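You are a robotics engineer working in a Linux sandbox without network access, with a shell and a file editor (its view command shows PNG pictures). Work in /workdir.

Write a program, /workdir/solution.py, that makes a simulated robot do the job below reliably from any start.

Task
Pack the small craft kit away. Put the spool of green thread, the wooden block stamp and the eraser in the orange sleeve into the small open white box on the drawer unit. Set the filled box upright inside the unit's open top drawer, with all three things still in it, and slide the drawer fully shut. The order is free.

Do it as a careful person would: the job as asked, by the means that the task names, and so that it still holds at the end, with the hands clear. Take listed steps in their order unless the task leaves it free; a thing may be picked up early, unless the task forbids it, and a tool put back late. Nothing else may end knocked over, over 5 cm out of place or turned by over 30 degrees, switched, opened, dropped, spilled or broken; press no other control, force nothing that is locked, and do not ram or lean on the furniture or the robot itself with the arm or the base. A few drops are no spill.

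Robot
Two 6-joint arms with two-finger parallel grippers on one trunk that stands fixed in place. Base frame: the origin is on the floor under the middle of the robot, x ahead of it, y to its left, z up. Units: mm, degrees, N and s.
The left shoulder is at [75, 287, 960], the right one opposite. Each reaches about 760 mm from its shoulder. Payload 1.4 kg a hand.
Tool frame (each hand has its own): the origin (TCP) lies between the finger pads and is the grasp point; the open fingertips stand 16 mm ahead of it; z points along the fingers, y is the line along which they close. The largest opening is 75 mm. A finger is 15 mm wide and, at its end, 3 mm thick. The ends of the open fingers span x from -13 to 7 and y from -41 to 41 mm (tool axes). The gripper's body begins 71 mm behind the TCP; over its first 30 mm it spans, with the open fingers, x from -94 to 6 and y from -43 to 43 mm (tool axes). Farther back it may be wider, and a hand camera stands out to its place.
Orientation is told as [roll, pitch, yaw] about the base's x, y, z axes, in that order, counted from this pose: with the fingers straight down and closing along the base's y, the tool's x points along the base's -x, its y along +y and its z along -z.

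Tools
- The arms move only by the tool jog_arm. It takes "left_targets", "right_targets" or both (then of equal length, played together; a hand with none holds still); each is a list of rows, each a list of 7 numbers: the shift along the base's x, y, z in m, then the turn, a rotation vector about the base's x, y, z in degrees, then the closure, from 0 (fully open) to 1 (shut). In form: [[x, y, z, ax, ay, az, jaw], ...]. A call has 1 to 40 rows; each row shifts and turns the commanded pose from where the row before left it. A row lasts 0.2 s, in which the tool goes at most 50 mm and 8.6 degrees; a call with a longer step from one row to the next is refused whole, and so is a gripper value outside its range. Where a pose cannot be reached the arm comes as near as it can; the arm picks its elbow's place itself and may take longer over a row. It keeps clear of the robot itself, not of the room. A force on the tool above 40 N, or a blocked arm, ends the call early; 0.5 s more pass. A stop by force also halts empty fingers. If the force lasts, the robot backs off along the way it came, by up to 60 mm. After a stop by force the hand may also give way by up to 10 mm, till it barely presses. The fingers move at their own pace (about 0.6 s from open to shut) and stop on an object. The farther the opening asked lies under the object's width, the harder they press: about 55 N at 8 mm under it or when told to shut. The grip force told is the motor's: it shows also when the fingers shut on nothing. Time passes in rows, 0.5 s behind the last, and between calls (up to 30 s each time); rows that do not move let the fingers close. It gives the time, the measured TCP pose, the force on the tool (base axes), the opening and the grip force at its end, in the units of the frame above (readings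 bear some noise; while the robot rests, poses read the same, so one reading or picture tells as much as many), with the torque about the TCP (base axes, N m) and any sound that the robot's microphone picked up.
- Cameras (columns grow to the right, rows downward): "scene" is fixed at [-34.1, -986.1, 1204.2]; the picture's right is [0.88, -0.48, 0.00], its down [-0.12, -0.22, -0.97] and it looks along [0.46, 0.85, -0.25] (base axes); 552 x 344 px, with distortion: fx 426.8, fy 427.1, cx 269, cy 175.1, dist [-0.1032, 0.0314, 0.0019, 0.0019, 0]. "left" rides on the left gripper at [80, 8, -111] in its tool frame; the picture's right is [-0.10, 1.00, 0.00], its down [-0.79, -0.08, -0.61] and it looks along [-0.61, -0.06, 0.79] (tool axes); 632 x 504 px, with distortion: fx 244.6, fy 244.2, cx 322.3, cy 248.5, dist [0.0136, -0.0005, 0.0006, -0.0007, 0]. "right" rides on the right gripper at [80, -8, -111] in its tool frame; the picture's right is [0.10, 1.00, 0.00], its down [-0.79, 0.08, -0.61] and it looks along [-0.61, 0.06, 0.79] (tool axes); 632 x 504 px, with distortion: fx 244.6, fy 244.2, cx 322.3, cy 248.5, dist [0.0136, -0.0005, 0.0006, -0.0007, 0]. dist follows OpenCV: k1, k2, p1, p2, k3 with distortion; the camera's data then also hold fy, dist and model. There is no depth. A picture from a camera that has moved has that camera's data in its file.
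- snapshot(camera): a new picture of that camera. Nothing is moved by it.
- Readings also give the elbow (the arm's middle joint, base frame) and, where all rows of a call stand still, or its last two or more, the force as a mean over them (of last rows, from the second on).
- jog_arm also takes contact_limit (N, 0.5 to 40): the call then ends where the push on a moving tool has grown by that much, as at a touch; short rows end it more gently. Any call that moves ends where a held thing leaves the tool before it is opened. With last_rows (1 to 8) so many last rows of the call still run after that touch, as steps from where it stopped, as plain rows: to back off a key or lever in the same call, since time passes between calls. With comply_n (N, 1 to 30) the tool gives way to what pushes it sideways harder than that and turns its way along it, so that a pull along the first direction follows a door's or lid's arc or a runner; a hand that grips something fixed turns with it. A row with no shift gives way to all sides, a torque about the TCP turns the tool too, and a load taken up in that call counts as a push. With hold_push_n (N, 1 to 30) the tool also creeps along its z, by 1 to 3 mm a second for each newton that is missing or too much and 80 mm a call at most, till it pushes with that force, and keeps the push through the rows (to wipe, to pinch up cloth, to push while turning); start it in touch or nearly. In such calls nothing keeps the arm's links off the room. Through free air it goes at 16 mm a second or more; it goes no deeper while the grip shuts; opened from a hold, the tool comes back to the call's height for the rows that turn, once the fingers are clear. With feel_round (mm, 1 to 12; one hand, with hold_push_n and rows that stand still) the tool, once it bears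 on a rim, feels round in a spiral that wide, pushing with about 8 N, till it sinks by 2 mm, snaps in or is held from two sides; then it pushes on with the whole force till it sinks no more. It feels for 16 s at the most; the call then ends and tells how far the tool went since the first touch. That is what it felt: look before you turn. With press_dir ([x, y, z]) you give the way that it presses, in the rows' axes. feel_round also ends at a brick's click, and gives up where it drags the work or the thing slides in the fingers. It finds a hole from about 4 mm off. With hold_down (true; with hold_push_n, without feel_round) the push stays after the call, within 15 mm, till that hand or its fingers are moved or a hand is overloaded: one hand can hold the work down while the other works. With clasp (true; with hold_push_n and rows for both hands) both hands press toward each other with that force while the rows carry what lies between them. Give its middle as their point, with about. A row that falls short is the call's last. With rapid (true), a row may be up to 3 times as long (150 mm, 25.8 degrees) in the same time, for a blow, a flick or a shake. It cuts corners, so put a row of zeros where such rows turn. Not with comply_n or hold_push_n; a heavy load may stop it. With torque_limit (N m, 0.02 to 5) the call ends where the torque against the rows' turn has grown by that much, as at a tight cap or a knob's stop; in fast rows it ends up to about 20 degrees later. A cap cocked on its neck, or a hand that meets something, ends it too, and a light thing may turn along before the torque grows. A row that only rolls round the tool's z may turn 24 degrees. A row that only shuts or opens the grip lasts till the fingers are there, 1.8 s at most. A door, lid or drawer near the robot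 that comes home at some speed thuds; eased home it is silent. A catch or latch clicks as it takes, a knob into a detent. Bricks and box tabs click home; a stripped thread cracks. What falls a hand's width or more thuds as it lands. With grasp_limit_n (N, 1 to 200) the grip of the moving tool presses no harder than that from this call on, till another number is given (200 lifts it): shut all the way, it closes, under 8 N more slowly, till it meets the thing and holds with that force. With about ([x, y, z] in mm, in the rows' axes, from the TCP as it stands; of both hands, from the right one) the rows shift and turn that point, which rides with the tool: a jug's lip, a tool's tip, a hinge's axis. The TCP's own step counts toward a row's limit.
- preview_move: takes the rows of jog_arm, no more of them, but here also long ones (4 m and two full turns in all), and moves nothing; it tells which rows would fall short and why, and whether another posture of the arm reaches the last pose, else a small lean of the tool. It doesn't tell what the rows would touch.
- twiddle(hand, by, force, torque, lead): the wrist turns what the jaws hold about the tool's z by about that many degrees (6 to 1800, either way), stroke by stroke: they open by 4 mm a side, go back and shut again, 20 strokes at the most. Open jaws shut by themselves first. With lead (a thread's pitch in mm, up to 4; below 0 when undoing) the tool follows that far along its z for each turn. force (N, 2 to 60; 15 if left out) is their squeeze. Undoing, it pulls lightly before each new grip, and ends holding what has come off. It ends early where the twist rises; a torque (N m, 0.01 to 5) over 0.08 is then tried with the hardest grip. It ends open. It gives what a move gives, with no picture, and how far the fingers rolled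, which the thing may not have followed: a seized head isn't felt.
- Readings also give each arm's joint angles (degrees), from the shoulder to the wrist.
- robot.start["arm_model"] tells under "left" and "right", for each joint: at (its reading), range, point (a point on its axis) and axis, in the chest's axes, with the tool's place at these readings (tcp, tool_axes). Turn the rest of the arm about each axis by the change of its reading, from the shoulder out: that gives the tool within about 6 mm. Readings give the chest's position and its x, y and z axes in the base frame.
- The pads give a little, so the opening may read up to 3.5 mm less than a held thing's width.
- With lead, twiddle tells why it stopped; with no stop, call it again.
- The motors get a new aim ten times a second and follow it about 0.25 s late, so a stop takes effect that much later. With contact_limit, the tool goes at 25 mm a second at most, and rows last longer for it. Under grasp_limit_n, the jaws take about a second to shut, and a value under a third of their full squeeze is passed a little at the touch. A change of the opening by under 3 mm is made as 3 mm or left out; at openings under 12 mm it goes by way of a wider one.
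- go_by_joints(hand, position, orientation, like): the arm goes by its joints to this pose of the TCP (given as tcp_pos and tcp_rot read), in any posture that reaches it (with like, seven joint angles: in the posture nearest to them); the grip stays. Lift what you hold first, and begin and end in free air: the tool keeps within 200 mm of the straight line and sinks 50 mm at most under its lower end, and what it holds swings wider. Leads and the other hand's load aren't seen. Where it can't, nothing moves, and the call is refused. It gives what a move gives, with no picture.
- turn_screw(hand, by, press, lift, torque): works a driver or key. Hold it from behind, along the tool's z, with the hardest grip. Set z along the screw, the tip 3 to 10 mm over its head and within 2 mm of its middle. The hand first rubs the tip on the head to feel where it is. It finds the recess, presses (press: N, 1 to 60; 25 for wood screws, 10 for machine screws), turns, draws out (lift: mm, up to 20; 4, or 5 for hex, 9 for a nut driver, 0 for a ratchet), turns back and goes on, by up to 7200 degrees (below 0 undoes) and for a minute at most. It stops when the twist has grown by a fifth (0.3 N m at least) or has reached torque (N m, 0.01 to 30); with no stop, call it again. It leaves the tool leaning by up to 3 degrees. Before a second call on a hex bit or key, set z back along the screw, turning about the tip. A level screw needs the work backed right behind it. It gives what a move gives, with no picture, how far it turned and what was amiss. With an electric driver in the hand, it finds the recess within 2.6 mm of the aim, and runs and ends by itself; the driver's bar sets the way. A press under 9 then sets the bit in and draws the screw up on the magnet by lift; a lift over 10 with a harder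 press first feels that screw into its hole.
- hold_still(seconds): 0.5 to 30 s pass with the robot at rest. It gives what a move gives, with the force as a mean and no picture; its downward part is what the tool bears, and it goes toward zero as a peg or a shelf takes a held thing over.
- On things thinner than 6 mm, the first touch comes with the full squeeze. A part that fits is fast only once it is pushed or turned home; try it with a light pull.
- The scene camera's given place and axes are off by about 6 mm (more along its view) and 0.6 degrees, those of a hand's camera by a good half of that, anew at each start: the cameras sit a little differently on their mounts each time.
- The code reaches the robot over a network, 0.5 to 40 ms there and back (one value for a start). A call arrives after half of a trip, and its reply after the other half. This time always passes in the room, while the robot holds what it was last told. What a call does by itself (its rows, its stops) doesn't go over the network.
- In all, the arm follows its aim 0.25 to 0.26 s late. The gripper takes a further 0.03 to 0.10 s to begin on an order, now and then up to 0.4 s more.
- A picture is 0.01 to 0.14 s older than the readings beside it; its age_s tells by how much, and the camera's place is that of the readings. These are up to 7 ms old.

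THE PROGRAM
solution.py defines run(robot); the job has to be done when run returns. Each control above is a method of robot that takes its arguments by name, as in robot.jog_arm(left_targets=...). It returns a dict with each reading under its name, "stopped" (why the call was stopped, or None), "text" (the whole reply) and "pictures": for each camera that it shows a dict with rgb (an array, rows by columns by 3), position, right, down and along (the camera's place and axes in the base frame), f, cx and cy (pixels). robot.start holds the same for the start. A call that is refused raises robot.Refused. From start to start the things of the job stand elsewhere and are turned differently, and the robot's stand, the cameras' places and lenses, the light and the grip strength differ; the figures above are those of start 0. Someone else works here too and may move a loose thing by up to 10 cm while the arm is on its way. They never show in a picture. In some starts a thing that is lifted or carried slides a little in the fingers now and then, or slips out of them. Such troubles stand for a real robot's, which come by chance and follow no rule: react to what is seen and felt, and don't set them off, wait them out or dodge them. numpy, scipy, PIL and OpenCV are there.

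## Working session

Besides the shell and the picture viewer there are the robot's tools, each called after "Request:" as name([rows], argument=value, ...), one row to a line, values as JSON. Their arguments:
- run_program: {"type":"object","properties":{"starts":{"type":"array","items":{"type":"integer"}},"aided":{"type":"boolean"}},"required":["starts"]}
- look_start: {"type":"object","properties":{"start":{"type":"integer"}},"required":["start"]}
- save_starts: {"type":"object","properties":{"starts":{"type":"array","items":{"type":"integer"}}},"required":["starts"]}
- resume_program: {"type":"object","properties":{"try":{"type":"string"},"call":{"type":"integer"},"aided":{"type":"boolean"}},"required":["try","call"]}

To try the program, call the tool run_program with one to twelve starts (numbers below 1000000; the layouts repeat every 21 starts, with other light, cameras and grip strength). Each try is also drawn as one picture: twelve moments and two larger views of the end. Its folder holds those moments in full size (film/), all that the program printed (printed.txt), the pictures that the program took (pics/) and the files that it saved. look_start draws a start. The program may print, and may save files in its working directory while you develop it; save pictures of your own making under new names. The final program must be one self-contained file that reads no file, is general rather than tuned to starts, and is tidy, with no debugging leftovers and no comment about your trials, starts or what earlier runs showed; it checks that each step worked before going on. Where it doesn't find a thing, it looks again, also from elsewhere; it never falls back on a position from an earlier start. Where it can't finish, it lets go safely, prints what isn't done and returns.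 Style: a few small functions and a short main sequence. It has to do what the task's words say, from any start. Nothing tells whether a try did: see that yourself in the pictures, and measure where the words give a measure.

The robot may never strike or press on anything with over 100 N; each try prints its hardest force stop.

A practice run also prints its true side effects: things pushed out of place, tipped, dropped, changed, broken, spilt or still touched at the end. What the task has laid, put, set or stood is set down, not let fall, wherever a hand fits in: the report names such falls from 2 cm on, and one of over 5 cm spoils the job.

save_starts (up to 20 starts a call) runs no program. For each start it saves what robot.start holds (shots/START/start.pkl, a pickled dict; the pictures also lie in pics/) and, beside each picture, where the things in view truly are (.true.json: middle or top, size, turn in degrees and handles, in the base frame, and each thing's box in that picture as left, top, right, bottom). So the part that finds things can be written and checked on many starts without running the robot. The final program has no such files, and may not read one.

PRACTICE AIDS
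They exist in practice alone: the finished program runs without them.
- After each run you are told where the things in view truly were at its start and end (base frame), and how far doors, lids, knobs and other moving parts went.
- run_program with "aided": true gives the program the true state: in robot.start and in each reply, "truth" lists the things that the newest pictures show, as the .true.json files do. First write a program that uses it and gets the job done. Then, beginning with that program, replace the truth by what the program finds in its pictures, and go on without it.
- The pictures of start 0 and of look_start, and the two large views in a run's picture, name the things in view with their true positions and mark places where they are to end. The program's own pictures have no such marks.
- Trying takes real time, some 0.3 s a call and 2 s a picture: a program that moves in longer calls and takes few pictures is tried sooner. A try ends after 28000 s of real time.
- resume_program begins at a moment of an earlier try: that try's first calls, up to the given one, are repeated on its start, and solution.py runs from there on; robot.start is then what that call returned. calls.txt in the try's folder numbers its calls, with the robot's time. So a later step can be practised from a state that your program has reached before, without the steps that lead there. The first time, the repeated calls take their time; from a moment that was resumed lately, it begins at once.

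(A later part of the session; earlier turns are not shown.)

```bash
cd /workdir && tail -32 runs/024_start168/log.txt | cut -c1-260; cat runs/024_start168/printed.txt; ls runs/024_start168 | head -20
```

```text
[  358| 425]   #251 jog r n24 d[  -2.7  253.5 -163.7] r91 -> [275.7 -24.5 861.7] F[-1.  -1.8  2.1] gap 0.0 
[  359| 425]   #252 jog r n1 d[-5.1  1.5  8.6] r2 -> [270.9 -25.3 862.3] F[ 3.3  5.4 -1. ] gap 0.0 
[  360| 427] LOOK 40 r (-258,-2,82 t7 h83) corr[ 0.6 -3.3  4.4 -0.3  0.7 -0.4] box+[9 8 9](-138,-26,-108 y90)e(-1,1,1 y1) sta+[7 9 7](-138,-50,-114 y90)e(0,-1,-0 y1) era+[7 9 10](-140,-51,-95 y47)e(0,-1,-1 y-1) spo+[7 9 10](-142,-6,-114 y91 L90)e(1,-0,-1 y0) d
[  363| 428]   #255 jog r n10 d[ -0.5  -1.7 -93.5] r2 -> [269.8 -24.1 775.8] F[0.  0.3 1.9] gap 0.0 
[  363| 428]  lower to (-258,0,-4 t8 h82) left [ 0.9  1.2  0.2 -0.   0.1  0.1]
[  364| 428]   #256 jog r n2 d[  1.3   0.4 -25.1] r1 -> [271.3 -23.3 751. ] F[0.3 2.7 0.5] gap 0.0 
[  364| 428]  lower to (-258,0,-29 t8 h82) left [-0.6  0.4 -0.  -0.   0.1 -0.1]
[  365| 430] LOOK 41 r (-258,-0,-31 t9 h82) corr[ 0.1  0.  -1.5 -0.3 -0.6  0.1] box+[8 7 7](-135,-26,-108 y90)e(2,1,1 y1) sta+[8 8 7](-136,-49,-114 y90)e(2,-0,-0 y1) era+[7 9 10](-138,-50,-95 y47)e(2,-0,-1 y-1) spo+[7 9 10](-141,-6,-114 y90 L90)e(2,0,-1 y0) dr
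[  370| 433]   #259 jog r n18 d[181.    2.7   1.5] r1 -> [428.  -28.7 750.7] F[-8.8 -4.   3.5] gap 0.0 
[  371| 434]   #260 jog r n3 d[-32.4   3.9   8.6] r2 -> [417.9 -21.4 750.7] F[ 7.1  6.5 -2.4] gap 0.0 
[  373| 435]   #261 jog r n6 d[ -0.8  -1.2 121.2] r0 -> [417.1 -21.5 868.8] F[ 0.1 -2.3 -2.8] gap 0.0 
[  375| 435]   #262 jog r n3 d[0. 0. 0.] r0 -> [416.9 -21.8 869.5] F[ 0.2 -0.6 -2.4] gap 74.5 
[  378| 437]   #263 jog r n17 d[  3.2 -13.3  51.6] r57 -> [420.3 -32.1 924.6] F[7.3 4.8 2.3] gap 74.5 
[  380| 439] LOOK 42 r (-110,-9,142 t16 h36) corr[-1.4  1.5 -1.2  1.2 -0.2  0.3] box+[9 8 3](9,-27,-108 y90)e(3,0,1 y1) sta+[7 9 4](8,-50,-114 y91)e(3,-1,-0 y2) era+[6 5 5](5,-51,-95 y47)e(2,-1,-1 y-1) spo+[7 9 5](3,-7,-114 y90 L90)e(3,-1,-1 y0) dr-97
[  383| 441]   #266 jog r n3 d[0. 0. 0.] r0 -> [420.4 -33.5 925. ] F[-0.6  0.3 -2.1] gap 0.0 
[  387| 442]   #267 jog r n19 d[-16.2   4.8 -76.8] r57 -> [406.8 -30.5 857.2] F[-0.3  0.4  1.7] gap 0.0 
[  388| 444] LOOK 43 r (-119,-7,74 t56 h61) corr[ 4.8 -0.2 -1.1 -1.4 -0.2  0.3] box-(9,-27,-108 y90)e(3,0,1 y1) sta-(8,-50,-114 y91)e(3,-1,-0 y2) era-(5,-51,-95 y47)e(2,-1,-1 y-1) spo-(3,-7,-114 y90 L90)e(3,-1,-1 y0) dr-97
[  392| 445]   #270 jog r n10 d[ -0.9   0.4 -82.1] r2 -> [403.1 -31.2 772.1] F[-1.8 -2.1  2.6] gap 0.0 
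[  392| 445]  lower to (-122,-7,-11 t57 h60) left [0.5 1.  0.3 0.7 0.  0.1]
[  393| 446]   #271 jog r n2 d[  1.1   0.4 -25.2] r1 -> [404.4 -29.5 746.7] F[-1.7 -1.6  4.8] gap 0.0 
[  393| 446]  lower to (-122,-7,-36 t57 h60) left [-0.8 -0.7  0.7 -0.3  0.1  0.1]
[  394| 447] LOOK 44 r (-122,-6,-37 t58 h60) corr[-1.   0.3 -0.3  0.1 -0.6  0.3] box-(9,-27,-108 y90)e(3,0,1 y1) sta-(8,-50,-114 y91)e(3,-1,-0 y2) era-(5,-51,-95 y47)e(2,-1,-1 y-1) spo-(3,-7,-114 y90 L90)e(3,-1,-1 y0) dr-97
[  397| 449]   #274 jog r n10 d[91.  -1.7 -1.5] r1 -> [485.3 -27.9 740.6] F[-8.7 -6.   6.4] gap 0.0 
[  398| 452]   #275 jog r n4 d[14.3 -2.6  9.4] r3 -> [492.1 -28.5 740.8] F[-7.1 -1.2  2.8] gap 0.0 
[  400| 452]   #276 jog r n4 d[12.  -1.3  6.8] r2 -> [500.2 -29.3 741.4] F[-6.8 -0.8  1.5] gap 0.0 
[  401| 453]   #277 jog r n4 d[10.5 -1.5  4.1] r1 -> [516.8 -33.8 749.8] F[-7.4 -2.7  1.5] gap 0.0  heard: click
[  402| 454]   #278 jog r n4 d[11.2  6.  -2.5] r2 -> [513.6 -29.9 742.7] F[ 0.2  0.7 -0.6] gap 0.0 stopped in row 4 (right hand): the force on the tool passed its limit at 40 N (the readings are from after the stop); the commanded pose is now the measured one
[  404| 454]   #279 jog r n4 d[-45.1   2.9  11.5] r2 -> [470.3 -30.2 749. ] F[ 2.7  1.6 -3.6] gap 0.0 
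[  406| 455]   #280 jog r n7 d[  0.   -0.2 121.4] r0 -> [470.5 -30.8 871.2] F[ 1.8  0.9 -3.9] gap 0.0 
[  412| 457]   #281 jog r n30 d[-198.  -249.7  144. ] r92 -> [ 278.4 -276.8 1023.7] F[3.4 0.6 1.6] gap 0.0 
[  412| 457] PRINT The kit is packed away.
[  412| 457] END
Starting afresh: the right arm stopped: the held thing left the tool
Starting afresh: the left arm stopped: the held thing left the tool
The kit is packed away.
calls.txt
film
film.png
log.txt
look01.jpg
look01.pkl
look02.jpg
look02.pkl
look03.jpg
look03.pkl
look04.jpg
look04.pkl
look05.jpg
look05.pkl
look06.jpg
look06.pkl
look07.jpg
look07.pkl
look08.jpg
look08.pkl
```

```bash
cd /workdir && cat parts/p1_shapes.py parts/p2_vision.py; cat inject.py; cat sm.py
```

```text
"""Pack the craft kit: fill the box, set it in the drawer and shut the drawer.

Lengths are in mm, angles in degrees, poses are 4 x 4 matrices. Unless said otherwise they
are in the frame of the drawer unit: origin in the middle of the top's front edge, x into
the unit, z up. The arm's readings are too rough to grasp by, so each picture of a hand's
camera is matched with the edges of the unit and of the things, which tells where the hand is.
"""
from collections import namedtuple

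import cv2
import numpy as np
from scipy.ndimage import map_coordinates
from scipy.optimize import least_squares
from scipy.spatial.transform import Rotation

RNG = np.random.default_rng(0)
UP = (0, 0, 1)
GREEN, ORANGE, WOOD, BLUISH, PALE = range(5)
TOP_HEIGHT = 780                     # of the unit's top above the floor of the room
DRAWER_FLOOR, BOX_FLOOR, BOX_RIM = -131, 3, 45
ROUGH = 8                            # the doubt of a thing's pose until a hand's camera has seen it well


class Trouble(Exception):
    """A step did not work."""


# ---------------------------------------------------------------- poses and shapes

def rigid(turn, shift):
    """Poses from rotation matrices and shifts, which are broadcast against each other."""
    turn, shift = np.asarray(turn, float), np.asarray(shift, float)
    out = np.zeros(np.broadcast_shapes(turn.shape[:-2], shift.shape[:-1]) + (4, 4))
    out[..., :3, :3], out[..., :3, 3], out[..., 3, 3] = turn, shift, 1
    return out


def turned(vector):
    vector = np.asarray(vector, float)
    turn = Rotation.from_rotvec(vector.reshape(-1, 3), degrees=True)
    return turn.as_matrix().reshape(vector.shape + (3,))


def level(x=0, y=0, z=0, yaw=0):
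    x, y, z, yaw = np.broadcast_arrays(x, y, z, yaw)
    return rigid(turned(yaw[..., None] * np.array(UP)), np.stack([x, y, z], -1))


def nudged(pose, step):
    """The pose shifted by step[:3] and turned about its own origin by step[3:]."""
    step = np.asarray(step, float)
    return rigid(turned(step[..., 3:]) @ pose[..., :3, :3], pose[..., :3, 3] + step[..., :3])


def turn_about(pivot, vector):
    return rigid(turned(vector), pivot) @ level(*-pivot)


def squared(pose, pivot):
    """The pose without its lean: the axis that is nearest to upright is made so."""
    up = np.argmax(abs(pose[2, :3]))
    lean = np.cross(pose[:3, up] * np.sign(pose[2, up]), UP)
    return turn_about(pivot, np.degrees(lean) / np.sinc(np.arcsin(np.linalg.norm(lean)) / np.pi)) @ pose


def inverse(pose):
    back = np.swapaxes(pose[..., :3, :3], -1, -2)
    return rigid(back, -(back @ pose[..., :3, 3:])[..., 0])


def moved(pose, points):
    return points @ np.swapaxes(pose[..., :3, :3], -1, -2) + pose[..., None, :3, 3]


def bearing(way):
    return np.degrees(np.arctan2(way[..., 1], way[..., 0]))


def wrapped(angle):
    return (angle + 180) % 360 - 180


def step_between(a, b):
    turn = Rotation.from_matrix(b[:3, :3] @ a[:3, :3].T).as_rotvec(degrees=True)
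    return np.r_[b[:3, 3] - a[:3, 3], turn]


def grid(*axes):
    return [a.ravel() for a in np.meshgrid(*axes, indexing="ij")]


def rounded(length, width, radius=0, centre=0):
    """The corners of a rectangle's outline, anticlockwise."""
    corners = []
    for k, (sx, sy) in enumerate([(1, 1), (-1, 1), (-1, -1), (1, -1)]):
        for a in np.radians(90 * k + np.array([11, 34, 56, 79] if radius else [0])):
            corners.append([centre + sx * (length / 2 - radius) + radius * np.cos(a),
                            sy * (width / 2 - radius) + radius * np.sin(a)])
    return np.array(corners)


class Shape:
    """A rigid body's edges, coloured spots and solid blocks, in its own frame."""

    def __init__(self, step, *blocks):
        self.step, self.blocks = step, np.array(blocks, float).reshape(-1, 2, 3)
        self.edges = np.zeros((0, 13))      # point, direction, two face normals, smooth
        self.spots = np.zeros((0, 7))       # point, normal, colour

    def along(self, a, b):
        count = max(1, round(np.linalg.norm(np.subtract(b, a)) / self.step))
        return np.linspace(a, b, 2 * count + 1)[1::2]

    def line(self, a, b, face=UP, other=None, smooth=False):
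        way = np.subtract(b, a) / np.linalg.norm(np.subtract(b, a))
        other = face if other is None else other
        self.edges = np.r_[self.edges, [[*p, *way, *face, *other, smooth] for p in self.along(a, b)]]

    def paint(self, points, face, colour):
        self.spots = np.r_[self.spots, [[*p, *face, colour] for p in points]]

    def prism(self, outline, low, high, colour, ends=(1, 1)):
        """Upright walls round an outline; ends tells whether the lower and upper face are bare."""
        sides = np.roll(outline, -1, 0) - outline
        faces = np.cross(np.c_[sides, 0 * sides[:, 0]], UP) / np.hypot(*sides.T)[:, None]
        for k, (a, b) in enumerate(zip(outline, outline + sides)):
            self.line([*a, low], [*b, low], faces[k], (0, 0, -ends[0]))
            self.line([*a, high], [*b, high], faces[k], (0, 0, ends[1]))
            self.line([*a, low], [*a, high], faces[k], faces[k - 1], faces[k] @ faces[k - 1] > .7)
            for z in self.along([low], [high])[::2, 0]:
                self.paint(self.along([*a, z], [*b, z])[::2], faces[k], colour)

    def lid(self, outline, z, colour, up=1):
        points = [[*(outline.mean(0) * (1 - k) + c * k), z] for k in (.4, .8)
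                  for c in (outline + np.roll(outline, 1, 0)) / 2]
        self.paint(points + [[*(outline.mean(0) * .2 + c * .8), z] for c in outline[::2]], (0, 0, up), colour)


def make_unit():
    unit = Shape(12, [(0, -200, -780), (420, 200, 0)])
    for s in (1, -1):
        unit.line((0, 200.5 * s, 0), (420, 200.5 * s, 0), UP, (0, s, 0))
        unit.line((0, 181.5 * s, 0), (420, 181.5 * s, 0))
        unit.line((0, 200 * s, 0), (0, 200 * s, -120), (-1, 0, 0), (0, s, 0))
    unit.line((-.5, -200, 0), (-.5, 200, 0), UP, (-1, 0, 0))
    unit.line((420, -200, 0), (420, 200, 0))
    unit.line((0, -182, -19), (0, 182, -19), (-1, 0, 0))
    return unit


def make_drawer():
    """The drawer as it stands when shut: front, handle, walls and floor."""
    drawer = Shape(12, [(0, -180, -140), (19, 180, -22)], [(-45, -70, -90), (0, 70, -72)],
                   [(0, 160, -140), (380, 166, -50)], [(0, -166, -140), (380, -160, -50)],
                   [(0, -166, -140), (380, 166, DRAWER_FLOOR)])
    for s in (1, -1):
        drawer.line((19, 161.5 * s, -50), (330, 161.5 * s, -50))
        drawer.line((19, 161 * s, -130), (330, 161 * s, -130), (0, -s, 0))
        drawer.line((0, 178 * s, -22), (0, 178 * s, -130), (-1, 0, 0), (0, s, 0))
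    for x in (0, 15.5):
        drawer.line((x, -178, -22), (x, 178, -22))
    drawer.line((19, -160, -130), (19, 160, -130), (1, 0, 0))
    return drawer


def make_box():
    box = Shape(7, [(62, -50, -22.5), (65, 50, 22.5)], [(-65, -50, -22.5), (-62, 50, 22.5)],
                [(-65, 47, -22.5), (65, 50, 22.5)], [(-65, -50, -22.5), (65, -47, 22.5)],
                [(-65, -50, -22.5), (65, 50, -19.5)])
    box.prism(rounded(128, 98.5, 10), -22.5, 22.5, BLUISH)
    outside = box.edges
    box.prism(rounded(124, 94, 8)[::-1], -19.5, 22.5, BLUISH)
    box.edges = outside
    box.lid(rounded(124, 94, 30), -19.5, BLUISH)
    return box


def make_eraser():
    eraser = Shape(4, [(-31, -11, -6), (31, 11, 6)])
    for outline, colour in (rounded(38, 22.4, 0, -11.5), ORANGE), (rounded(23, 22, 0, 19), PALE):
        eraser.prism(outline, -6, 5.7, colour)
        eraser.lid(outline, 5.7, colour)
        eraser.lid(outline, -6, colour, -1)
    eraser.spots = eraser.spots[abs(eraser.spots[:, 3]) < .5]
    eraser.edges = eraser.edges[(abs(eraser.edges[:, 0] - 7.5) > .1) | (eraser.edges[:, 6] > -.5)]
    return eraser


def make_stamp():
    stamp = Shape(4, [(-27, -16, -13.5), (27, 16, 13.5)])
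    stamp.prism(rounded(53.5, 31.5), -11, 13.5, WOOD)
    stamp.lid(rounded(54, 32), 13.5, WOOD)
    return stamp


def make_spool():
    spool = Shape(4, [(-14, -14, -21.5), (14, 14, 21.5)])
    spool.prism(rounded(26, 26, 13), -14, 14, GREEN, (0, 0))
    spool.edges = spool.edges[spool.edges[:, 5] != 0]
    for s in (1, -1):
        spool.prism(rounded(28, 28, 14), 19.8 * s - 1.4, 19.8 * s + 1.4, WOOD, (s < 0, s > 0))
    spool.spots = spool.spots[spool.spots[:, 6] == GREEN]
    for s in (1, -1):
        spool.lid(rounded(28, 28, 14)[::3], 21.5 * s, WOOD, s)
    return spool


class Body:
    """A shape and where it is believed to be. A loose one has a colour and ways to rest."""

    def __init__(self, name, shape, pose=None, colour=None, rests=()):
        self.name, self.shape, self.pose, self.colour = name, shape, pose, colour
        self.size = np.ptp(shape.blocks.reshape(-1, 3), axis=0) if len(shape.blocks) else None
        self.rests = [rigid(turned(r), (0, 0, abs(turned(r)[2]) @ self.size / 2)) for r in rests]
        self.doubt = ROUGH                  # how far the pose may be off
        self.inside = None                  # an item's pose in the box's frame, once it is in there
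        self.seen = 0                       # what share of it the last picture showed there

    def height(self, pose=None):
        return abs((self.pose if pose is None else pose)[..., 2, :3]) @ self.size

    def bottom(self):
        return self.pose[2, 3] - self.height() / 2


# ---------------------------------------------------------------- seeing

TONES = np.float32([[1 / 3, 1 / 3, 1 / 3], [.5, 0, -.5], [-.25, .5, -.25]]).T     # light, warm, green
COMMON = np.array([.5, .5, .5, .5, 1])       # for each colour, the match that tells nothing
TELLING = np.array([1, 1, 1, .3, .6])        # and how much it counts against an edge


def ramp(value, low, high):
    return np.clip((value - low) / (high - low), 0, 1)


def hidden(points, eye, blocks):
    """Whether blocks stand between points (poses, n, 3) and the eye (poses, 3)."""
    points = np.ascontiguousarray(np.moveaxis(points, -1, 0), np.float32)
    way = 1 / (np.float32(eye.T[..., None]) - points + np.float32(1.3e-3))
    out = np.zeros(way.shape[1:], bool)
    for low, high in np.float32(blocks[..., None, None]):
        a, b = (low + 1 - points) * way, (high - 1 - points) * way
        enter, leave = np.minimum(a, b).max(0), np.maximum(a, b).min(0)
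        out |= (enter < leave) & (leave > 0) & (enter < 1)
    return out


class Picture:
    """A picture's thin edges by direction and its colour classes, to match shapes with."""

    def __init__(self, data):
        self.data = data
        self.told = rigid(np.array([data["right"], data["down"], data["along"]]).T, data["position"])
        rgb = cv2.GaussianBlur(np.asarray(data["rgb"], np.float32), (0, 0), .7)
        self.tones = np.log(rgb + 10) @ TONES
        self.free = np.ones(rgb.shape[:2], bool)
        self.find_edges(1.7 * np.log(rgb + 100) @ TONES)
        self.balance(np.zeros((0, 3)))

    def find_edges(self, tones):
        dx, dy = (cv2.Sobel(tones, -1, k, 1 - k, scale=1 / 8) for k in (1, 0))
        ky, kx = np.mgrid[-6:7, -6:7]
        ways = [(np.float32(np.cos(a)), np.float32(np.sin(a))) for a in np.arange(12) * np.pi / 12]
        slopes = []
        for c, s in ways:
            kernel = np.exp(-2 * (kx * c + ky * s) ** 2 - .1 * (ky * c - kx * s) ** 2)
            slope = cv2.filter2D(dx * c + dy * s, -1, kernel / kernel.sum())
            slopes.append(np.sqrt(np.einsum("ijk,ijk->ij", slope, slope)))
        self.slopes = np.array(slopes)
        floor, best = 2.2 * np.median(self.slopes[:, ::4, ::4]) + .001, self.slopes.max(0)
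        y, x = np.indices(best.shape, np.float32)
        edges = []
        for (c, s), slope in zip(ways, slopes):
            a, b, far_a, far_b = (cv2.remap(slope, x + t * c, y + t * s, 1) for t in (1, -1, 2.5, -2.5))
            edges.append((slope >= np.maximum(a, b)) & (slope > .9 * best)
                         & (slope > 1.25 * np.minimum(far_a, far_b) + floor))
        self.to_edge = np.array([cv2.distanceTransform(np.uint8(~e), cv2.DIST_L2, 5) for e in edges])

    def balance(self, white):
        """Classify the colours, taking the points white (camera frame) to be neutral."""
        x, y, seen = self.cells(white)
        sample = self.tones[y[seen], x[seen]] if seen.sum() > 40 else self.tones[self.tones[..., 0] > 4.4]
        neutral = np.median(sample, 0) if len(sample) else np.array([5, 0, 0])
        light, warm, green = np.moveaxis(self.tones - np.float32(neutral), -1, 0)
        self.colours = np.array([
            ramp(green - warm / 4, .035, .065) * ramp(warm, -.12, -.06),
            ramp(warm - 4 * green, .22, .3),
            ramp(warm - green, .025, .055) * ramp(warm - 4 * green, .29, .22),
            ramp(warm - green, -.006, -.02) * ramp(green, .05, .03) * ramp(light, -1.7, -1.4),
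            ramp(abs(warm), .15, .08) * ramp(light, -1.6, -1.2)])

    def pixels(self, points):
        data = self.data
        k1, k2, p1, p2 = data["dist"][:4]
        depth = np.maximum(points[..., 2], 1)
        x, y = points[..., 0] / depth, points[..., 1] / depth
        r2 = np.minimum(x * x + y * y, 4)
        gain = 1 + k1 * r2 + k2 * r2 * r2 + 2 * p1 * y + 2 * p2 * x
        return data["f"] * (x * gain + p2 * r2) + data["cx"], data["fy"] * (y * gain + p1 * r2) + data["cy"]

    def rays(self, colour):
        """The lines of sight to the pixels of a colour, in the camera's frame."""
        y, x = np.nonzero((self.colours[colour] > .6) & self.free)
        keep = RNG.permutation(len(x))[:20000]
        data = self.data
        flat = np.c_[(x[keep] - data["cx"]) / data["f"], (y[keep] - data["cy"]) / data["fy"]]
        return np.c_[flat / (1 + data["dist"][0] * (flat ** 2).sum(1))[:, None], np.ones(len(flat))]

    def cover(self, mask, points):
        corners = np.transpose(self.pixels(points[points[:, 2] > 10])).clip(-2000, 2000)
        if len(corners):
            cv2.fillConvexPoly(mask, cv2.convexHull(np.int32(corners + .5)), 1)

    def cells(self, points):
        rows, columns = self.free.shape
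        x, y = self.pixels(points)
        seen = (points[..., 2] > 15) & (x > 2) & (x < columns - 3) & (y > 2) & (y < rows - 3)
        x, y = (np.where(seen, v + .5, 0).astype(int) for v in (x, y))
        return x, y, seen & self.free[y, x]

    def view(self, marks, poses, eye, screens):
        """Where a shape's edges or spots lie in the picture at these poses, and whether they show."""
        relative = inverse(eye) @ poses
        points = moved(relative, marks[:, :3])
        x, y, seen = self.cells(points)
        own_eye = inverse(relative)[:, :3, 3]
        faces, least = [marks[:, 6:9], marks[:, 9:12]], 0
        if marks.shape[1] == 7:
            faces, least = [marks[:, 3:6]], .25 * np.linalg.norm(own_eye, axis=1)[:, None]
        facing = sum(own_eye @ f.T > (marks[:, :3] * f).sum(1) + least for f in faces)
        facing = (facing == 1) | ((facing == 2) & (marks[:, -1] == 0))
        seen &= facing
        for blocks, pose in screens:
            frame = np.eye(4)[None] if pose is None else inverse(pose) @ poses
            seen &= ~hidden(moved(frame, marks[:, :3]), moved(frame, own_eye[:, None])[:, 0], blocks)
        return points, x, y, seen, facing

    @staticmethod
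    def normals(edges, points, turn):
        """The edges' normals in the picture, as angles and as twelfths, and how fully they show."""
        way = edges[:, 3:6] @ np.swapaxes(turn, -1, -2)
        flat = way[..., :2] * points[..., 2:] - points[..., :2] * way[..., 2:]
        angle = np.arctan2(flat[..., 0], -flat[..., 1])
        broadside = np.hypot(flat[..., 0], flat[..., 1]) / np.maximum(points[..., 2], 1)
        return angle, np.rint(angle * 12 / np.pi).astype(int) % 12, np.minimum(1.6 * broadside, 1)

    def edge_match(self, edges, poses, eye, screens, reach):
        points, x, y, seen, facing = self.view(edges, poses, eye, screens)
        _, way, weight = self.normals(edges, points, (inverse(eye) @ poses)[:, :3, :3])
        return np.exp(-.5 * (self.to_edge[way, y, x] / reach) ** 2) * seen * weight, seen * weight, facing * weight

    def colour_match(self, spots, poses, eye, screens):
        _, x, y, seen, facing = self.view(spots, poses, eye, screens)
        return self.colours[spots[:, 6].astype(int), y, x] * seen, seen, facing

    def score(self, shape, poses, eye, screens, reach):
        match, seen, _ = self.edge_match(shape.edges, poses, eye, screens, reach)
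        colour, shown, _ = self.colour_match(shape.spots, poses, eye, screens)
        kinds = shape.spots[:, 6].astype(int)
        return (match - .3 * seen).sum(1) + (colour - COMMON[kinds] * shown) @ TELLING[kinds]

    def pairs(self, edges, pose, eye, screens, reach):
        """Edge points that have an edge of the picture near them, with that edge's line."""
        points, _, _, seen, _ = self.view(edges, pose[None], eye, screens)
        edges, points = edges[seen[0]], points[seen]
        angle, way, _ = self.normals(edges, points, (inverse(eye) @ pose)[:3, :3])
        (x, y), c, s = self.pixels(points), np.cos(angle), np.sin(angle)
        steps = np.arange(-reach, reach + .01, .25)[:, None]
        where = [way + 0 * steps, y + steps * s, x + steps * c]
        on_edge = map_coordinates(self.to_edge, where, order=1, cval=9) < 1.2
        slope = map_coordinates(self.slopes, where, order=1) * on_edge * np.exp(-(steps / 6) ** 2)
        weight = slope ** 2 * (abs(steps - steps[slope.argmax(0), 0]) <= 1)
        offset = (weight * steps).sum(0) / (weight.sum(0) + 1e-12)
        return np.c_[edges[:, :3], c, s, x * c + y * s + offset][slope.max(0, initial=0) > 0]


def climb(score, pose, doubt, reaches, count=250):
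    """The best scoring pose near this one, by drawing ever nearer round the best of each round."""
    mean, spread = np.zeros(6), np.eye(6)
    for reach in reaches:
        steps = RNG.multivariate_normal(mean, spread, count)
        value = score(nudged(pose, steps * doubt), reach) - (steps ** 2 * (np.array(doubt) > 0)).sum(1)
        best = steps[np.argsort(-value)[:count // 12]]
        mean, spread = best.mean(0), 1.6 * np.cov(best.T) + 4e-4 * np.eye(6)
    return nudged(pose, mean * doubt)


def screens_of(body, bodies):
    """What may hide parts of a body: its own blocks, if it is hollow, and the other bodies."""
    own = [(body.shape.blocks, None)] if len(body.shape.blocks) > 1 else []
    return own + [(b.shape.blocks, b.pose) for b in bodies if b is not body]


def refine(picture, mount, bodies, poses, priors, doubts):
    """Fit the poses of the tool and of the bodies together to the edges, each held by its prior."""
    doubts = np.array(doubts, float)
    free = doubts > 0
    steps = np.array([step_between(prior, pose) for prior, pose in zip(priors, poses)]) / np.where(free, doubts, 1)

    def posed(values):
        steps[free] = values
        return nudged(np.array(priors), steps * doubts)

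    def misfit(values):
        tool, *places = posed(values)
        out = [values]
        for place, pair in zip(inverse(tool @ mount) @ places, pairs):
            x, y = picture.pixels(moved(place, pair[:, :3]))
            out.append(np.arctan(x * pair[:, 3] + y * pair[:, 4] - pair[:, 5]) * .6)
        return np.concatenate(out)

    screens = [screens_of(body, bodies) for body in bodies]
    for reach in (3, 2, 2):
        pairs = [picture.pairs(body.shape.edges, pose, poses[0] @ mount, screen, reach)
                 for body, pose, screen in zip(bodies, poses[1:], screens)]
        poses = posed(least_squares(misfit, steps[free], max_nfev=8).x)
    return poses

# ---- dev: let the load fall now and then
_R2 = np.random.default_rng(int(_time.time()))
_F = dict(left=0, at=None, count=0)
_pick_up = pick_up
def pick_up(kit, thing, grasp):
    _F['at'] = _R2.uniform(15, 330) if _F['count'] < 2 and _R2.random() < .4 else None
    _F['way'] = 0
    return _pick_up(kit, thing, grasp)
_jog = Arm.jog
def _jog2(arm, rows, **options):
    if arm.load is not None and _F['at'] is not None and len(rows):
        way = _F['way'] + np.cumsum(np.linalg.norm(np.array(rows)[:, :3], axis=1)); _F['way'] = way[-1]
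        if way[-1] > _F['at']:
            k = int(np.argmax(way > _F['at'])) + 1; _F['at'] = None; _F['count'] += 1
            _jog(arm, rows[:k], **options)
            _log('PRINT INJECT', arm.load.name, _tl(arm.pose))
            jaw = arm.jaw; arm.jaw = float(max(1 - (arm.gap + 12) / 75, 0)); _jog(arm, np.zeros((3, 6))); arm.jaw = jaw; _jog(arm, np.zeros((3, 6)))
            return 'the held thing left the tool'
    return _jog(arm, rows, **options)
Arm.jog = _jog2
import sys,re,glob
def summary(d,full=False):
    out=[]; n=0
    for l in open(d+'/log.txt'):
        l=re.sub(r'  +',' ',l.rstrip()); body=l[l.find(']')+2:]
        if ' jog ' in l:
            m=re.search(r'gap [\d.-]+ +(\S.*)',l)
            if m and 'tool changed' not in m.group(1): out.append('!'+body.split()[0]+' '+m.group(1)[:60])
        elif body.startswith('LOOK'):
            n=body.split()[1]; bad=[]
            for name,seen,e in re.findall(r'(box|sta|era|spo)([+-])(?:\[[^]]*\])?(?:\([^)]*\)(?:e\(([^)]*)\))?|(?= ))',body[body.find(']'):]):
                if e and seen=='+':
                    v=[float(x) for x in re.findall(r'-?\d+',e)[:4]]
                    if max(map(abs,v[:3]))>9 or abs(v[3])>7: bad.append(f'{name}e({e})')
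            bad+=[x+'?' for x in re.findall(r'(box|sta|era|spo)[-+](?:\[[^]]*\])? ',body)]
            c=[float(x) for x in re.search(r'corr\[([^]]*)\]',body).group(1).split()]
            if max(map(abs,c[:3]))>12: bad.append('corr%s'%c[:3])
            if bad: out.append(f'L{n}:'+','.join(bad))
        elif body.startswith('CARRY'):
            w=body.split(); t=re.findall(r' t(\d+)',body); out.append(f'\n  {n}|{w[1][:3]}>{w[2][-3:]} {w[3][0]} t{t[0]} '+' '.join(re.findall(r' ([wgc]-?\d+)',body)))
        elif body.startswith('DRAG'): out.append(f'\n  {n}|'+body)
        elif body.startswith('PRINT'): out.append(f'<{n}|{body[6:]}>')
        elif body.startswith('lower') or body.startswith(' lower'): pass
        elif body.startswith('END'): out.append(l[:12])
        else: out.append('\n'+l[:200])
    return ' '.join(out)
if __name__=='__main__':
    for d in sorted(glob.glob(f'runs/{int(sys.argv[1]):03d}_start'+(sys.argv[2] if len(sys.argv)>2 else '*'))): print(d[5:],summary(d))
```

```bash
cd /workdir && for d in runs/019_* runs/024_*; do echo $d; grep -B1 -A2 'heard: click' $d/log.txt | cut -c12-130 | sed 's/  */ /g'; done | head -130
```

```text
runs/019_start147
] #225 jog r n4 d[11.3 3.2 2.1] r1 -> [512.8 -23. 751.8] F[-4.6 -2.8 1.7] gap 0.0 
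] #226 jog r n4 d[10.3 -2.4 -0.7] r3 -> [518.6 -19.2 755.3] F[-11.3 -6.8 5.7] gap 0.0 heard: click
] #227 jog r n4 d[13.7 -3.1 -2.3] r2 -> [519.8 -20.2 754.4] F[-11.4 -3. 8. ] gap 0.0 
] #228 jog r n4 d[-46.9 2.4 10.4] r1 -> [497.3 -25.8 755. ] F[ 4.6 3.5 -2.7] gap 0.0 
runs/019_start148
] #263 jog r n4 d[ 7.2 0.7 -4.1] r1 -> [549.3 31.3 749.2] F[-11.6 -7.1 1.6] gap 0.0 
] #264 jog r n4 d[13. 0.6 9.1] r2 -> [572.6 33.8 760.4] F[-13.3 -6.9 2.2] gap 0.0 heard: click
] #265 jog r n4 d[10.9 1.5 -2.8] r2 -> [574.7 34.4 760.1] F[-14.7 -8.4 2. ] gap 0.0 
] #266 jog r n4 d[-44.5 3.9 12.4] r2 -> [558.3 41.1 781.1] F[ 4.9 3.5 -1.6] gap 0.0 
runs/019_start150
] #235 jog l n4 d[13.8 -0.5 7.5] r2 -> [519.6 29.6 742.3] F[-3.6 0.5 3.8] gap 0.0 
] #236 jog l n4 d[ 9.3 -4.5 -2.4] r2 -> [524.3 28.7 743. ] F[-12. 4.6 6.2] gap 0.0 heard: click
] #237 jog l n4 d[13.8 -4. 0.8] r2 -> [519.1 24.8 733.3] F[ 1.8 -1. -1.8] gap 0.0 stopped in row 4 (left hand): t
] #238 jog l n4 d[-46.2 -1.9 9.4] r1 -> [477.4 25.8 739.7] F[ 3.3 -2.7 -3. ] gap 0.0 
runs/019_start151
] #227 jog r n4 d[12. 3.2 6.9] r1 -> [558.6 -29.7 751.1] F[-4.1 -1.5 -1.8] gap 0.0 
] #228 jog r n4 d[12. 0.9 3.2] r1 -> [574.2 -24.5 762.7] F[-12.7 -5.9 -0.2] gap 0.0 heard: click
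] #229 jog r n4 d[11.9 -4.3 -8.3] r1 -> [575.8 -25.2 761.2] F[-16.1 -7.4 6.7] gap 0.0 
] #230 jog r n4 d[-44.2 3.4 11.7] r2 -> [570. -22. 774.9] F[ 9.9 4.9 -4.2] gap 0.0 
runs/019_start154
] #325 jog r n4 d[ 7.4 -1.4 -2.4] r0 -> [602.8 -66.1 732.1] F[-6.4 -0.2 -0.8] gap 0.0 
] #326 jog r n4 d[14.4 1.7 11.3] r3 -> [624.1 -66.1 741. ] F[-7.4 -1.9 -0.6] gap 0.0 heard: click
] #327 jog r n4 d[-46.5 3.6 10.8] r1 -> [603.4 -64.5 771. ] F[ 6.9 2.1 -2.2] gap 0.0 
] #328 jog r n5 d[-0.6 -0.4 92.2] r0 -> [602.9 -65.4 860.4] F[-5.9 -4.2 -1.5] gap 0.0 
runs/019_start155
] #159 jog r n4 d[14.8 1.7 10.3] r2 -> [448.4 -38.2 738.1] F[-2.7 1.5 -3.4] gap 0.0 
] #160 jog r n4 d[ 7.7 -2.9 -6.4] r1 -> [474.4 -41.2 744.2] F[-6.4 -1.2 -1.4] gap 0.0 heard: click
] #161 jog r n4 d[ 9. 3.3 -3.2] r4 -> [475.3 -41.4 745.2] F[-12.2 -4.3 6.1] gap 0.0 
] #162 jog r n4 d[-44.4 3.6 9.9] r2 -> [460.2 -34.5 761.1] F[ 4.6 3.3 -2.1] gap 0.0 
runs/019_start156
] #203 jog r n9 d[ 87.8 -3.4 -11.1] r2 -> [495.7 -72. 744.6] F[-7.6 -3. 3.7] gap 0.0 
] #204 jog r n4 d[13.8 -0.6 4.5] r2 -> [514.6 -72.6 748.8] F[-4. -3.6 1.4] gap 0.0 heard: click
] #205 jog r n4 d[10.1 -2.7 -2.6] r2 -> [517.4 -73.5 748.2] F[-10. -2.8 5.5] gap 0.0 
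] #206 jog r n4 d[-44.2 3.7 11.2] r2 -> [482.7 -75.4 750.7] F[ 2.3 2.7 -2.5] gap 0.0 
runs/019_start158
] #335 jog r n4 d[ 7.6 -3.9 -5.7] r1 -> [504.7 -31.5 743.1] F[-6.3 -1. 2.1] gap 0.0 
] #336 jog r n4 d[9.4 2.1 2.1] r1 -> [518.3 -34.1 750.2] F[-10.4 -2.8 3.2] gap 0.0 heard: click
] #337 jog r n4 d[11.9 4.1 -3. ] r1 -> [517.5 -31.2 745.2] F[ 2.8 3.1 -2.5] gap 0.0 stopped in row 4 (right hand): 
] #338 jog r n4 d[-44.7 2.8 11.2] r1 -> [473.6 -32. 751.3] F[ 4. 3.1 -4.1] gap 0.0 
runs/019_start159
] #384 jog r n4 d[12.1 -2.3 4.3] r1 -> [541.5 -21. 748.7] F[-5.8 -1.6 3.2] gap 0.0 
] #385 jog r n4 d[13.4 -0.7 5.5] r2 -> [557. -23.7 754.2] F[-8.6 -3.9 4. ] gap 0.0 heard: click
] #386 jog r n4 d[10.5 1. -4.2] r1 -> [556.6 -21.4 749.4] F[0.4 1.1 0.1] gap 0.0 stopped in row 4 (right hand): the
] #387 jog r n4 d[-45.3 3.6 12.5] r2 -> [511.1 -21.6 752.6] F[ 4.5 3.2 -5.3] gap 0.0 
runs/019_start161
] #174 jog l n4 d[10.8 7.6 5.2] r1 -> [477. 160.2 751.3] F[-4.4 -2.5 0.1] gap 0.0 
] #175 jog l n4 d[ 6.6 10.1 -0.2] r1 -> [488.6 176.5 753.1] F[-6.5 1.5 1.7] gap 0.0 heard: click
] #176 jog l n4 d[ 6.9 6.8 -1.4] r2 -> [489.6 177.3 753.1] F[-7.9 -1. 3. ] gap 0.0 
] #177 jog l n4 d[-31.9 -35.2 9.1] r1 -> [469.9 159.7 756.9] F[ 3.8 -3. -1.6] gap 0.0 
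runs/019_start163
] #307 jog l n4 d[11.1 4.1 4.5] r2 -> [499.8 24.3 739.2] F[-9.7 3.4 2.8] gap 0.0 
] #308 jog l n4 d[10.3 3.6 4.4] r1 -> [520.1 33.1 747.9] F[-4.8 1.3 1.1] gap 0.0 heard: click
] #309 jog l n4 d[11.2 -8.1 -2.9] r2 -> [516.1 30.2 741. ] F[ 0.2 -0.7 0.2] gap 0.0 stopped in row 4 (left hand): t
] #310 jog l n4 d[-44.8 -3.5 11.3] r2 -> [474.8 30. 749. ] F[ 5.1 -1.7 -4.8] gap 0.0 
runs/019_start164
] #252 jog r n4 d[ 5.3 -1.2 -7.4] r1 -> [449.3 -29.5 749. ] F[-8. -2.1 0.6] gap 0.0 
] #253 jog r n4 d[11.6 1.8 4.6] r0 -> [467.5 -30.2 756.4] F[-7.5 -3.4 1.1] gap 0.0 heard: click
] #254 jog r n4 d[11.9 2.8 -2.5] r1 -> [469.1 -29.7 755.4] F[-13.2 -5.8 5.7] gap 0.0 
] #255 jog r n4 d[-44.6 2.7 9.9] r1 -> [462.8 -21.5 780.5] F[ 6. 3.2 -3.4] gap 0.0 
runs/024_start168
] #276 jog r n4 d[12. -1.3 6.8] r2 -> [500.2 -29.3 741.4] F[-6.8 -0.8 1.5] gap 0.0 
] #277 jog r n4 d[10.5 -1.5 4.1] r1 -> [516.8 -33.8 749.8] F[-7.4 -2.7 1.5] gap 0.0 heard: click
] #278 jog r n4 d[11.2 6. -2.5] r2 -> [513.6 -29.9 742.7] F[ 0.2 0.7 -0.6] gap 0.0 stopped in row 4 (right hand): 
] #279 jog r n4 d[-45.1 2.9 11.5] r2 -> [470.3 -30.2 749. ] F[ 2.7 1.6 -3.6] gap 0.0 
runs/024_start170
] #161 jog l n25 d[169.5 177.8 -11.1] r2 -> [504.4 262.5 741.5] F[-6.2 -0.3 2. ] gap 0.0 
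] #162 jog l n4 d[8.8 9.2 5.3] r3 -> [519.2 275.3 744.4] F[-1. 0.3 1.2] gap 0.0 heard: click
] #163 jog l n4 d[ 8.2 7.8 -0.5] r2 -> [519.3 277.4 745.3] F[-5.6 -2. 3.5] gap 0.0 
] #164 jog l n4 d[-33.2 -35.2 9.2] r1 -> [495.3 251.4 748.9] F[ 2.8 -1.2 -3.7] gap 0.0 
runs/024_start173
] #136 jog l n4 d[ 8.2 10.2 6.8] r3 -> [523.9 244.1 736.9] F[-5.8 -2. 1.7] gap 0.0 
] #137 jog l n4 d[8.1 8.8 4.4] r1 -> [538.5 262.5 744.3] F[-2.5 1.1 -0.3] gap 0.0 heard: click
] #138 jog l n4 d[ 8.4 6.1 -4.7] r3 -> [538.7 263.5 744.3] F[-9.4 -1.1 3.8] gap 0.0 
] #139 jog l n4 d[-31.7 -35.5 9.7] r1 -> [519.9 236.3 747.6] F[ 2. 0.2 -0.8] gap 0.0 
runs/024_start174
] #287 jog l n25 d[170.8 170.9 -1.8] r3 -> [502.7 261.9 741.9] F[-8.3 0.1 5. ] gap 0.0 
] #288 jog l n4 d[11.5 6.3 4.3] r3 -> [521.8 269.7 746.7] F[ 0. -1.5 -0.5] gap 0.0 heard: click
] #289 jog l n4 d[ 6.3 9.9 -2.9] r3 -> [523.2 271.5 747. ] F[-5.3 -4.3 4. ] gap 0.0 
] #290 jog l n4 d[-33.5 -34.9 9.2] r1 -> [496.6 247.6 745.6] F[ 1.9 -0.4 -2.9] gap 0.0 
runs/024_start176
] #234 jog r n4 d[ 4.7 -0.7 -6.2] r1 -> [454.9 -38.8 739.8] F[-10.9 -3.3 -0.2] gap 0.0 
] #235 jog r n4 d[12. 3.1 3.2] r1 -> [474.8 -37.8 748.1] F[-5.9 -1.3 3.5] gap 0.0 heard: click
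] #236 jog r n4 d[11.9 1.9 -5. ] r2 -> [475.7 -35. 743.6] F[-12.5 -4.9 4.9] gap 0.0 
] #237 jog r n4 d[-44.4 3.5 10. ] r1 -> [471. -27.3 767.8] F[ 4.2 2.2 -3.2] gap 0.0 
runs/024_start177
] #232 jog r n4 d[ 6.5 1. -5.2] r1 -> [503. -87.2 740.2] F[-7.5 -1.7 -0.1] gap 0.0 
] #233 jog r n4 d[10. 0.6 4.7] r1 -> [524.5 -86.5 752.2] F[-5.9 -2.5 0.9] gap 0.0 heard: click
] #234 jog r n4 d[-44.4 2.4 10.6] r2 -> [504.6 -82. 780.2] F[ 3.1 2.1 -2. ] gap 0.0 
] #235 jog r n5 d[ 0.1 0. 87.1] r0 -> [503.7 -82.2 866.7] F[-0.3 0.1 -2.4] gap 0.0 
runs/024_start178
] #244 jog l n24 d[169.4 170. -10.2] r3 -> [526.8 246.7 733.8] F[-4.8 -2.1 2.3] gap 0.0 
] #245 jog l n4 d[13.1 7.8 22. ] r4 -> [541.5 261.2 747. ] F[-0.2 -0.8 -3.9] gap 0.0 heard: click
] #246 jog l n4 d[ 4. 9.1 -15.4] r3 -> [541.7 262.2 746.3] F[-11.1 -2.1 5.9] gap 0.0 
] #247 jog l n4 d[-33.5 -35.2 9.2] r1 -> [521.2 238.5 748.3] F[ 3.7 -1.2 -4. ] gap 0.0 
runs/024_start181
] #305 jog r n4 d[14.5 -1.8 7.6] r3 -> [495.1 -70.1 740.4] F[-5.9 0.8 2.8] gap 0.0 
] #306 jog r n4 d[12. -1.2 4.9] r2 -> [514.7 -72.5 747.3] F[-4.2 -1.8 2.3] gap 0.0 heard: click
] #307 jog r n4 d[ 9.6 1.7 -4.2] r2 -> [515.4 -72.7 745.3] F[-10.4 -3.3 6. ] gap 0.0 
] #308 jog r n4 d[-44.2 3.4 11.2] r2 -> [488.7 -70.1 754.8] F[ 3.3 2.2 -2.5] gap 0.0 
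runs/024_start183
] #163 jog l n25 d[174.9 168.6 -1.5] r4 -> [465.1 320.5 741.2] F[-5.9 -2.5 1.4] gap 0.0 
] #164 jog l n6 d[10.7 12. 17.1] r6 -> [476.2 337.5 748.5] F[ 5. -2.9 -2.8] gap 0.0 heard: click
] #165 jog l n4 d[ 5.1 6.2 -7.8] r3 -> [476.7 338.1 749.3] F[-7.5 -4.7 3.2] gap 0.0 
] #166 jog l n4 d[-29.4 -34.3 8.3] r2 -> [460.3 320.4 756.6] F[ 4.7 -0.9 -2. ] gap 0.0 
runs/024_start186
] #231 jog r n4 d[12. 2.2 4.8] r1 -> [472. -32.3 753.9] F[-3.4 -1.7 -0.1] gap 0.0 
] #232 jog r n4 d[11.9 1.2 -3.3] r2 -> [475.1 -31.7 754.6] F[-12.3 -4.2 1.8] gap 0.0 heard: click
] #233 jog r n4 d[-44.8 3.3 10.1] r2 -> [460.3 -22.3 773.9] F[ 3.4 2.5 -3. ] gap 0.0 
] #234 jog r n5 d[-0.2 -0.2 97.7] r0 -> [458.1 -24.6 868.1] F[ 0. -1.3 -3.9] gap 0.0 
```

```bash
cd /workdir && python sm.py 24 181; ls runs/024_start181 | grep -v look; grep -n 'INJECT' -B3 -A12 runs/024_start181/log.txt | cut -c1-230 | sed 's/  */ /g'
```

```text
024_start181 L1:corr[4.5, -12.9, -1.9] 
  2|sta>box r t40 w32 g-1 c6 <4|INJECT stamp (76,-156,25 t39 h5)> <4|Starting afresh: the right arm stopped: the held thing left the tool> 
  7|box>rer r t40 w3 g-0 c27 <9|INJECT box (81,-39,111 t39 h-21)> <9|Starting afresh: the right arm stopped: the held thing left the tool> 
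  11|sta>box r t45 w32 g-4 c10 
  16|box>rer r t35 w3 g-0 c27 
  21|era>rer l t50 w62 g-6 c10 L23:spoe(15,-25,0 y0) L27:spoe(16,-25,0 y0) 
  27|spo>box r t55 w28 g-4 c6 <28|Starting afresh: the spool lies elsewhere now> 
  29|spo>box r t55 w28 g-4 c9 
  34|era>box r t40 w22 g-1 c10 
  40|box>wer r t30 w3 g-0 c12 !#306 heard: click <51|The kit is packed away.> [ 456| 505] 
calls.txt
film
film.png
log.txt
pics
printed.txt
solution.py
16-[ 33| 55] #17 jog r n2 d[0.5 4.5 2.3] r3 -> [ 606.6 -235.1 800.1] F[-5.2 -1.4 1.5] gap 60.1 
17-[ 35| 57] #18 jog r n3 d[0. 0. 0.] r0 -> [ 607.1 -233.8 800.3] F[-2.5 -1.1 1.2] gap 30.9 
18-[ 35| 58] #19 jog r n1 d[ 3.6 0.4 29.4] r1 -> [ 603.8 -233.8 810.1] F[ 3.3 0.7 -4.4] gap 30.9 
19:[ 35| 58] PRINT INJECT stamp (76,-156,25 t39 h5)
20-[ 37| 59] #20 jog r n3 d[0. 0. 0.] r0 -> [ 603.8 -233.5 810.3] F[ 0.7 0. -1.8] gap 43.0 
21-[ 38| 61] #21 jog r n3 d[0. 0. 0.] r0 -> [ 604.5 -232.9 812.1] F[1.6 0.3 0.1] gap 30.9 
22-[ 38| 61] PRINT Starting afresh: the right arm stopped: the held thing left the tool
23-[ 40| 63] #23 jog r n4 d[-1.1 -0.3 70.3] r0 -> [ 604.2 -233.6 882.4] F[-0.7 -0.5 -3. ] gap 30.9 
24-[ 41| 64] #24 jog r n1 d[ 1.2 -3.6 -24.8] r1 -> [ 610.4 -235.1 879.9] F[-4.8 -0.4 1.6] gap 30.9 
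25-[ 42| 65] #25 jog r n1 d[-4.5 4.2 -8. ] r1 -> [ 604.2 -232.9 867.8] F[ 1.7 -0.1 1.6] gap 30.9 
26-[ 43| 66] #26 jog r n1 d[ 6.2 -2.8 19.1] r2 -> [ 605.6 -235.4 870.2] F[-7.4 -0.9 -2. ] gap 30.9 
27-[ 44| 69] LOOK 5 r (78,-156,87 t39 h4) corr[0.5 1.2 1.3 0.1 0. 0.1] box+[8 7 9](154,-32,22 y172)e(5,1,0 y-0) sta+[8 9 6](69,-158,76 y4)e(3,-2,1 y0) era+[8 9 10](144,135,6 y59)e(3,0,0 y0) spo-(222,-143,22 y143)e(1,-1,0 y0) d
28-[ 47| 72] #29 jog r n8 d[ -2.6 2.5 -85.3] r1 -> [ 610. -232.7 809.2] F[-0.7 0.5 5.6] gap 30.9 
29-[ 48| 73] #30 jog r n1 d[-2.5 -3.3 -9.1] r1 -> [ 611.1 -234.2 807.7] F[-1.5 0.1 9.1] gap 30.9 
30-[ 49| 74] #31 jog r n1 d[-4.1 1.9 -7.5] r1 -> [ 611.1 -233. 807.1] F[-3.9 -1.1 10.8] gap 30.9 
31-[ 49| 74] lower to (79,-156,16 t40 h5) left [-3.7 -1.5 -7. -0.1 1.4 -0.1]
--
52-[ 81| 120] #53 jog r n3 d[0. 0. 0.] r0 -> [ 668.2 -159.7 818.2] F[-0.7 0.8 0. ] gap 2.4 
53-[ 82| 123] #54 jog r n5 d[-3.6 -0.2 68.4] r2 -> [ 667.3 -160.8 899.6] F[-9.9 -2.8 -1.2] gap 2.4 
54-[ 84| 125] #55 jog r n4 d[-54.1 46.8 16. ] r12 -> [ 611.3 -117.7 896.2] F[10.5 5. 0.3] gap 2.4 
55:[ 84| 125] PRINT INJECT box (81,-39,111 t39 h-21)
56-[ 85| 126] #56 jog r n3 d[0. 0. 0.] r0 -> [ 613.4 -116.7 900.5] F[ 4.4 1.6 -0.4] gap 14.4 
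57-[ 86| 127] #57 jog r n3 d[0. 0. 0.] r0 -> [ 613.8 -117.2 901. ] F[8.3 3.5 1.1] gap 0.0 
58-[ 86| 127] PRINT Starting afresh: the right arm stopped: the held thing left the tool
59-[ 88| 129] #59 jog r n3 d[0. 0. 0.] r0 -> [ 613.8 -117.1 901. ] F[ 3.1 1.2 -1.1] gap 16.0 
60-[ 90| 130] #60 jog r n3 d[0. 0. 0.] r0 -> [ 613.8 -116.9 902.8] F[-1.9 -1.5 -1.8] gap 74.6 
61-[ 93| 133] #61 jog r n11 d[ -39. -121.8 29.6] r31 -> [ 576.3 -237.2 938.9] F[3.6 0.4 1.2] gap 74.6 
62-[ 94| 141] LOOK 10 r (46,-158,155 t25 h5) corr[-0.6 1. 1. -0.2 0.4 -0.5] box+[8 7 9](104,4,22 y157)e(-0,2,0 y0) sta+[7 10 10](72,-156,13 y4)e(0,-0,0 y0) era+[8 9 8](142,133,6 y60)e(1,-2,0 y1) spo+[8 9 10](221,-143,22 y15
63-[ 99| 144] #64 jog r n8 d[ 8.6 146.3 -17.8] r18 -> [585.1 -95.4 930.6] F[-0.9 0. 2. ] gap 74.6 
64-[ 100| 154] LOOK 11 r (55,-19,147 t34 h20) corr[ 0.1 -3.2 0.7 -0.1 0.2 0. ] box+[8 7 9](104,5,22 y157)e(-0,3,0 y0) sta+[8 9 4](73,-156,13 y4)e(1,-0,0 y0) era+[7 9 10](142,135,6 y59)e(1,-0,0 y-0) spo+[8 9 10](221,-142,22 y15
65-[ 100| 158] CARRY stamp in_box right from (67,-157,15 t45 h4) w32 gap60 g-4 to (101,13,18 t45 h67) v-5 c10
66-[ 106| 161] #67 jog r n3 d[0. 0. 0.] r0 -> [584.8 -95. 929.8] F[-3.4 -1.7 0.5] gap 59.6 
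67-[ 108| 163] #68 jog r n8 d[ 12.3 -142.8 -69.2] r20 -> [ 598.6 -231. 864. ] F[2.5 1.1 3.5] gap 59.6 
```

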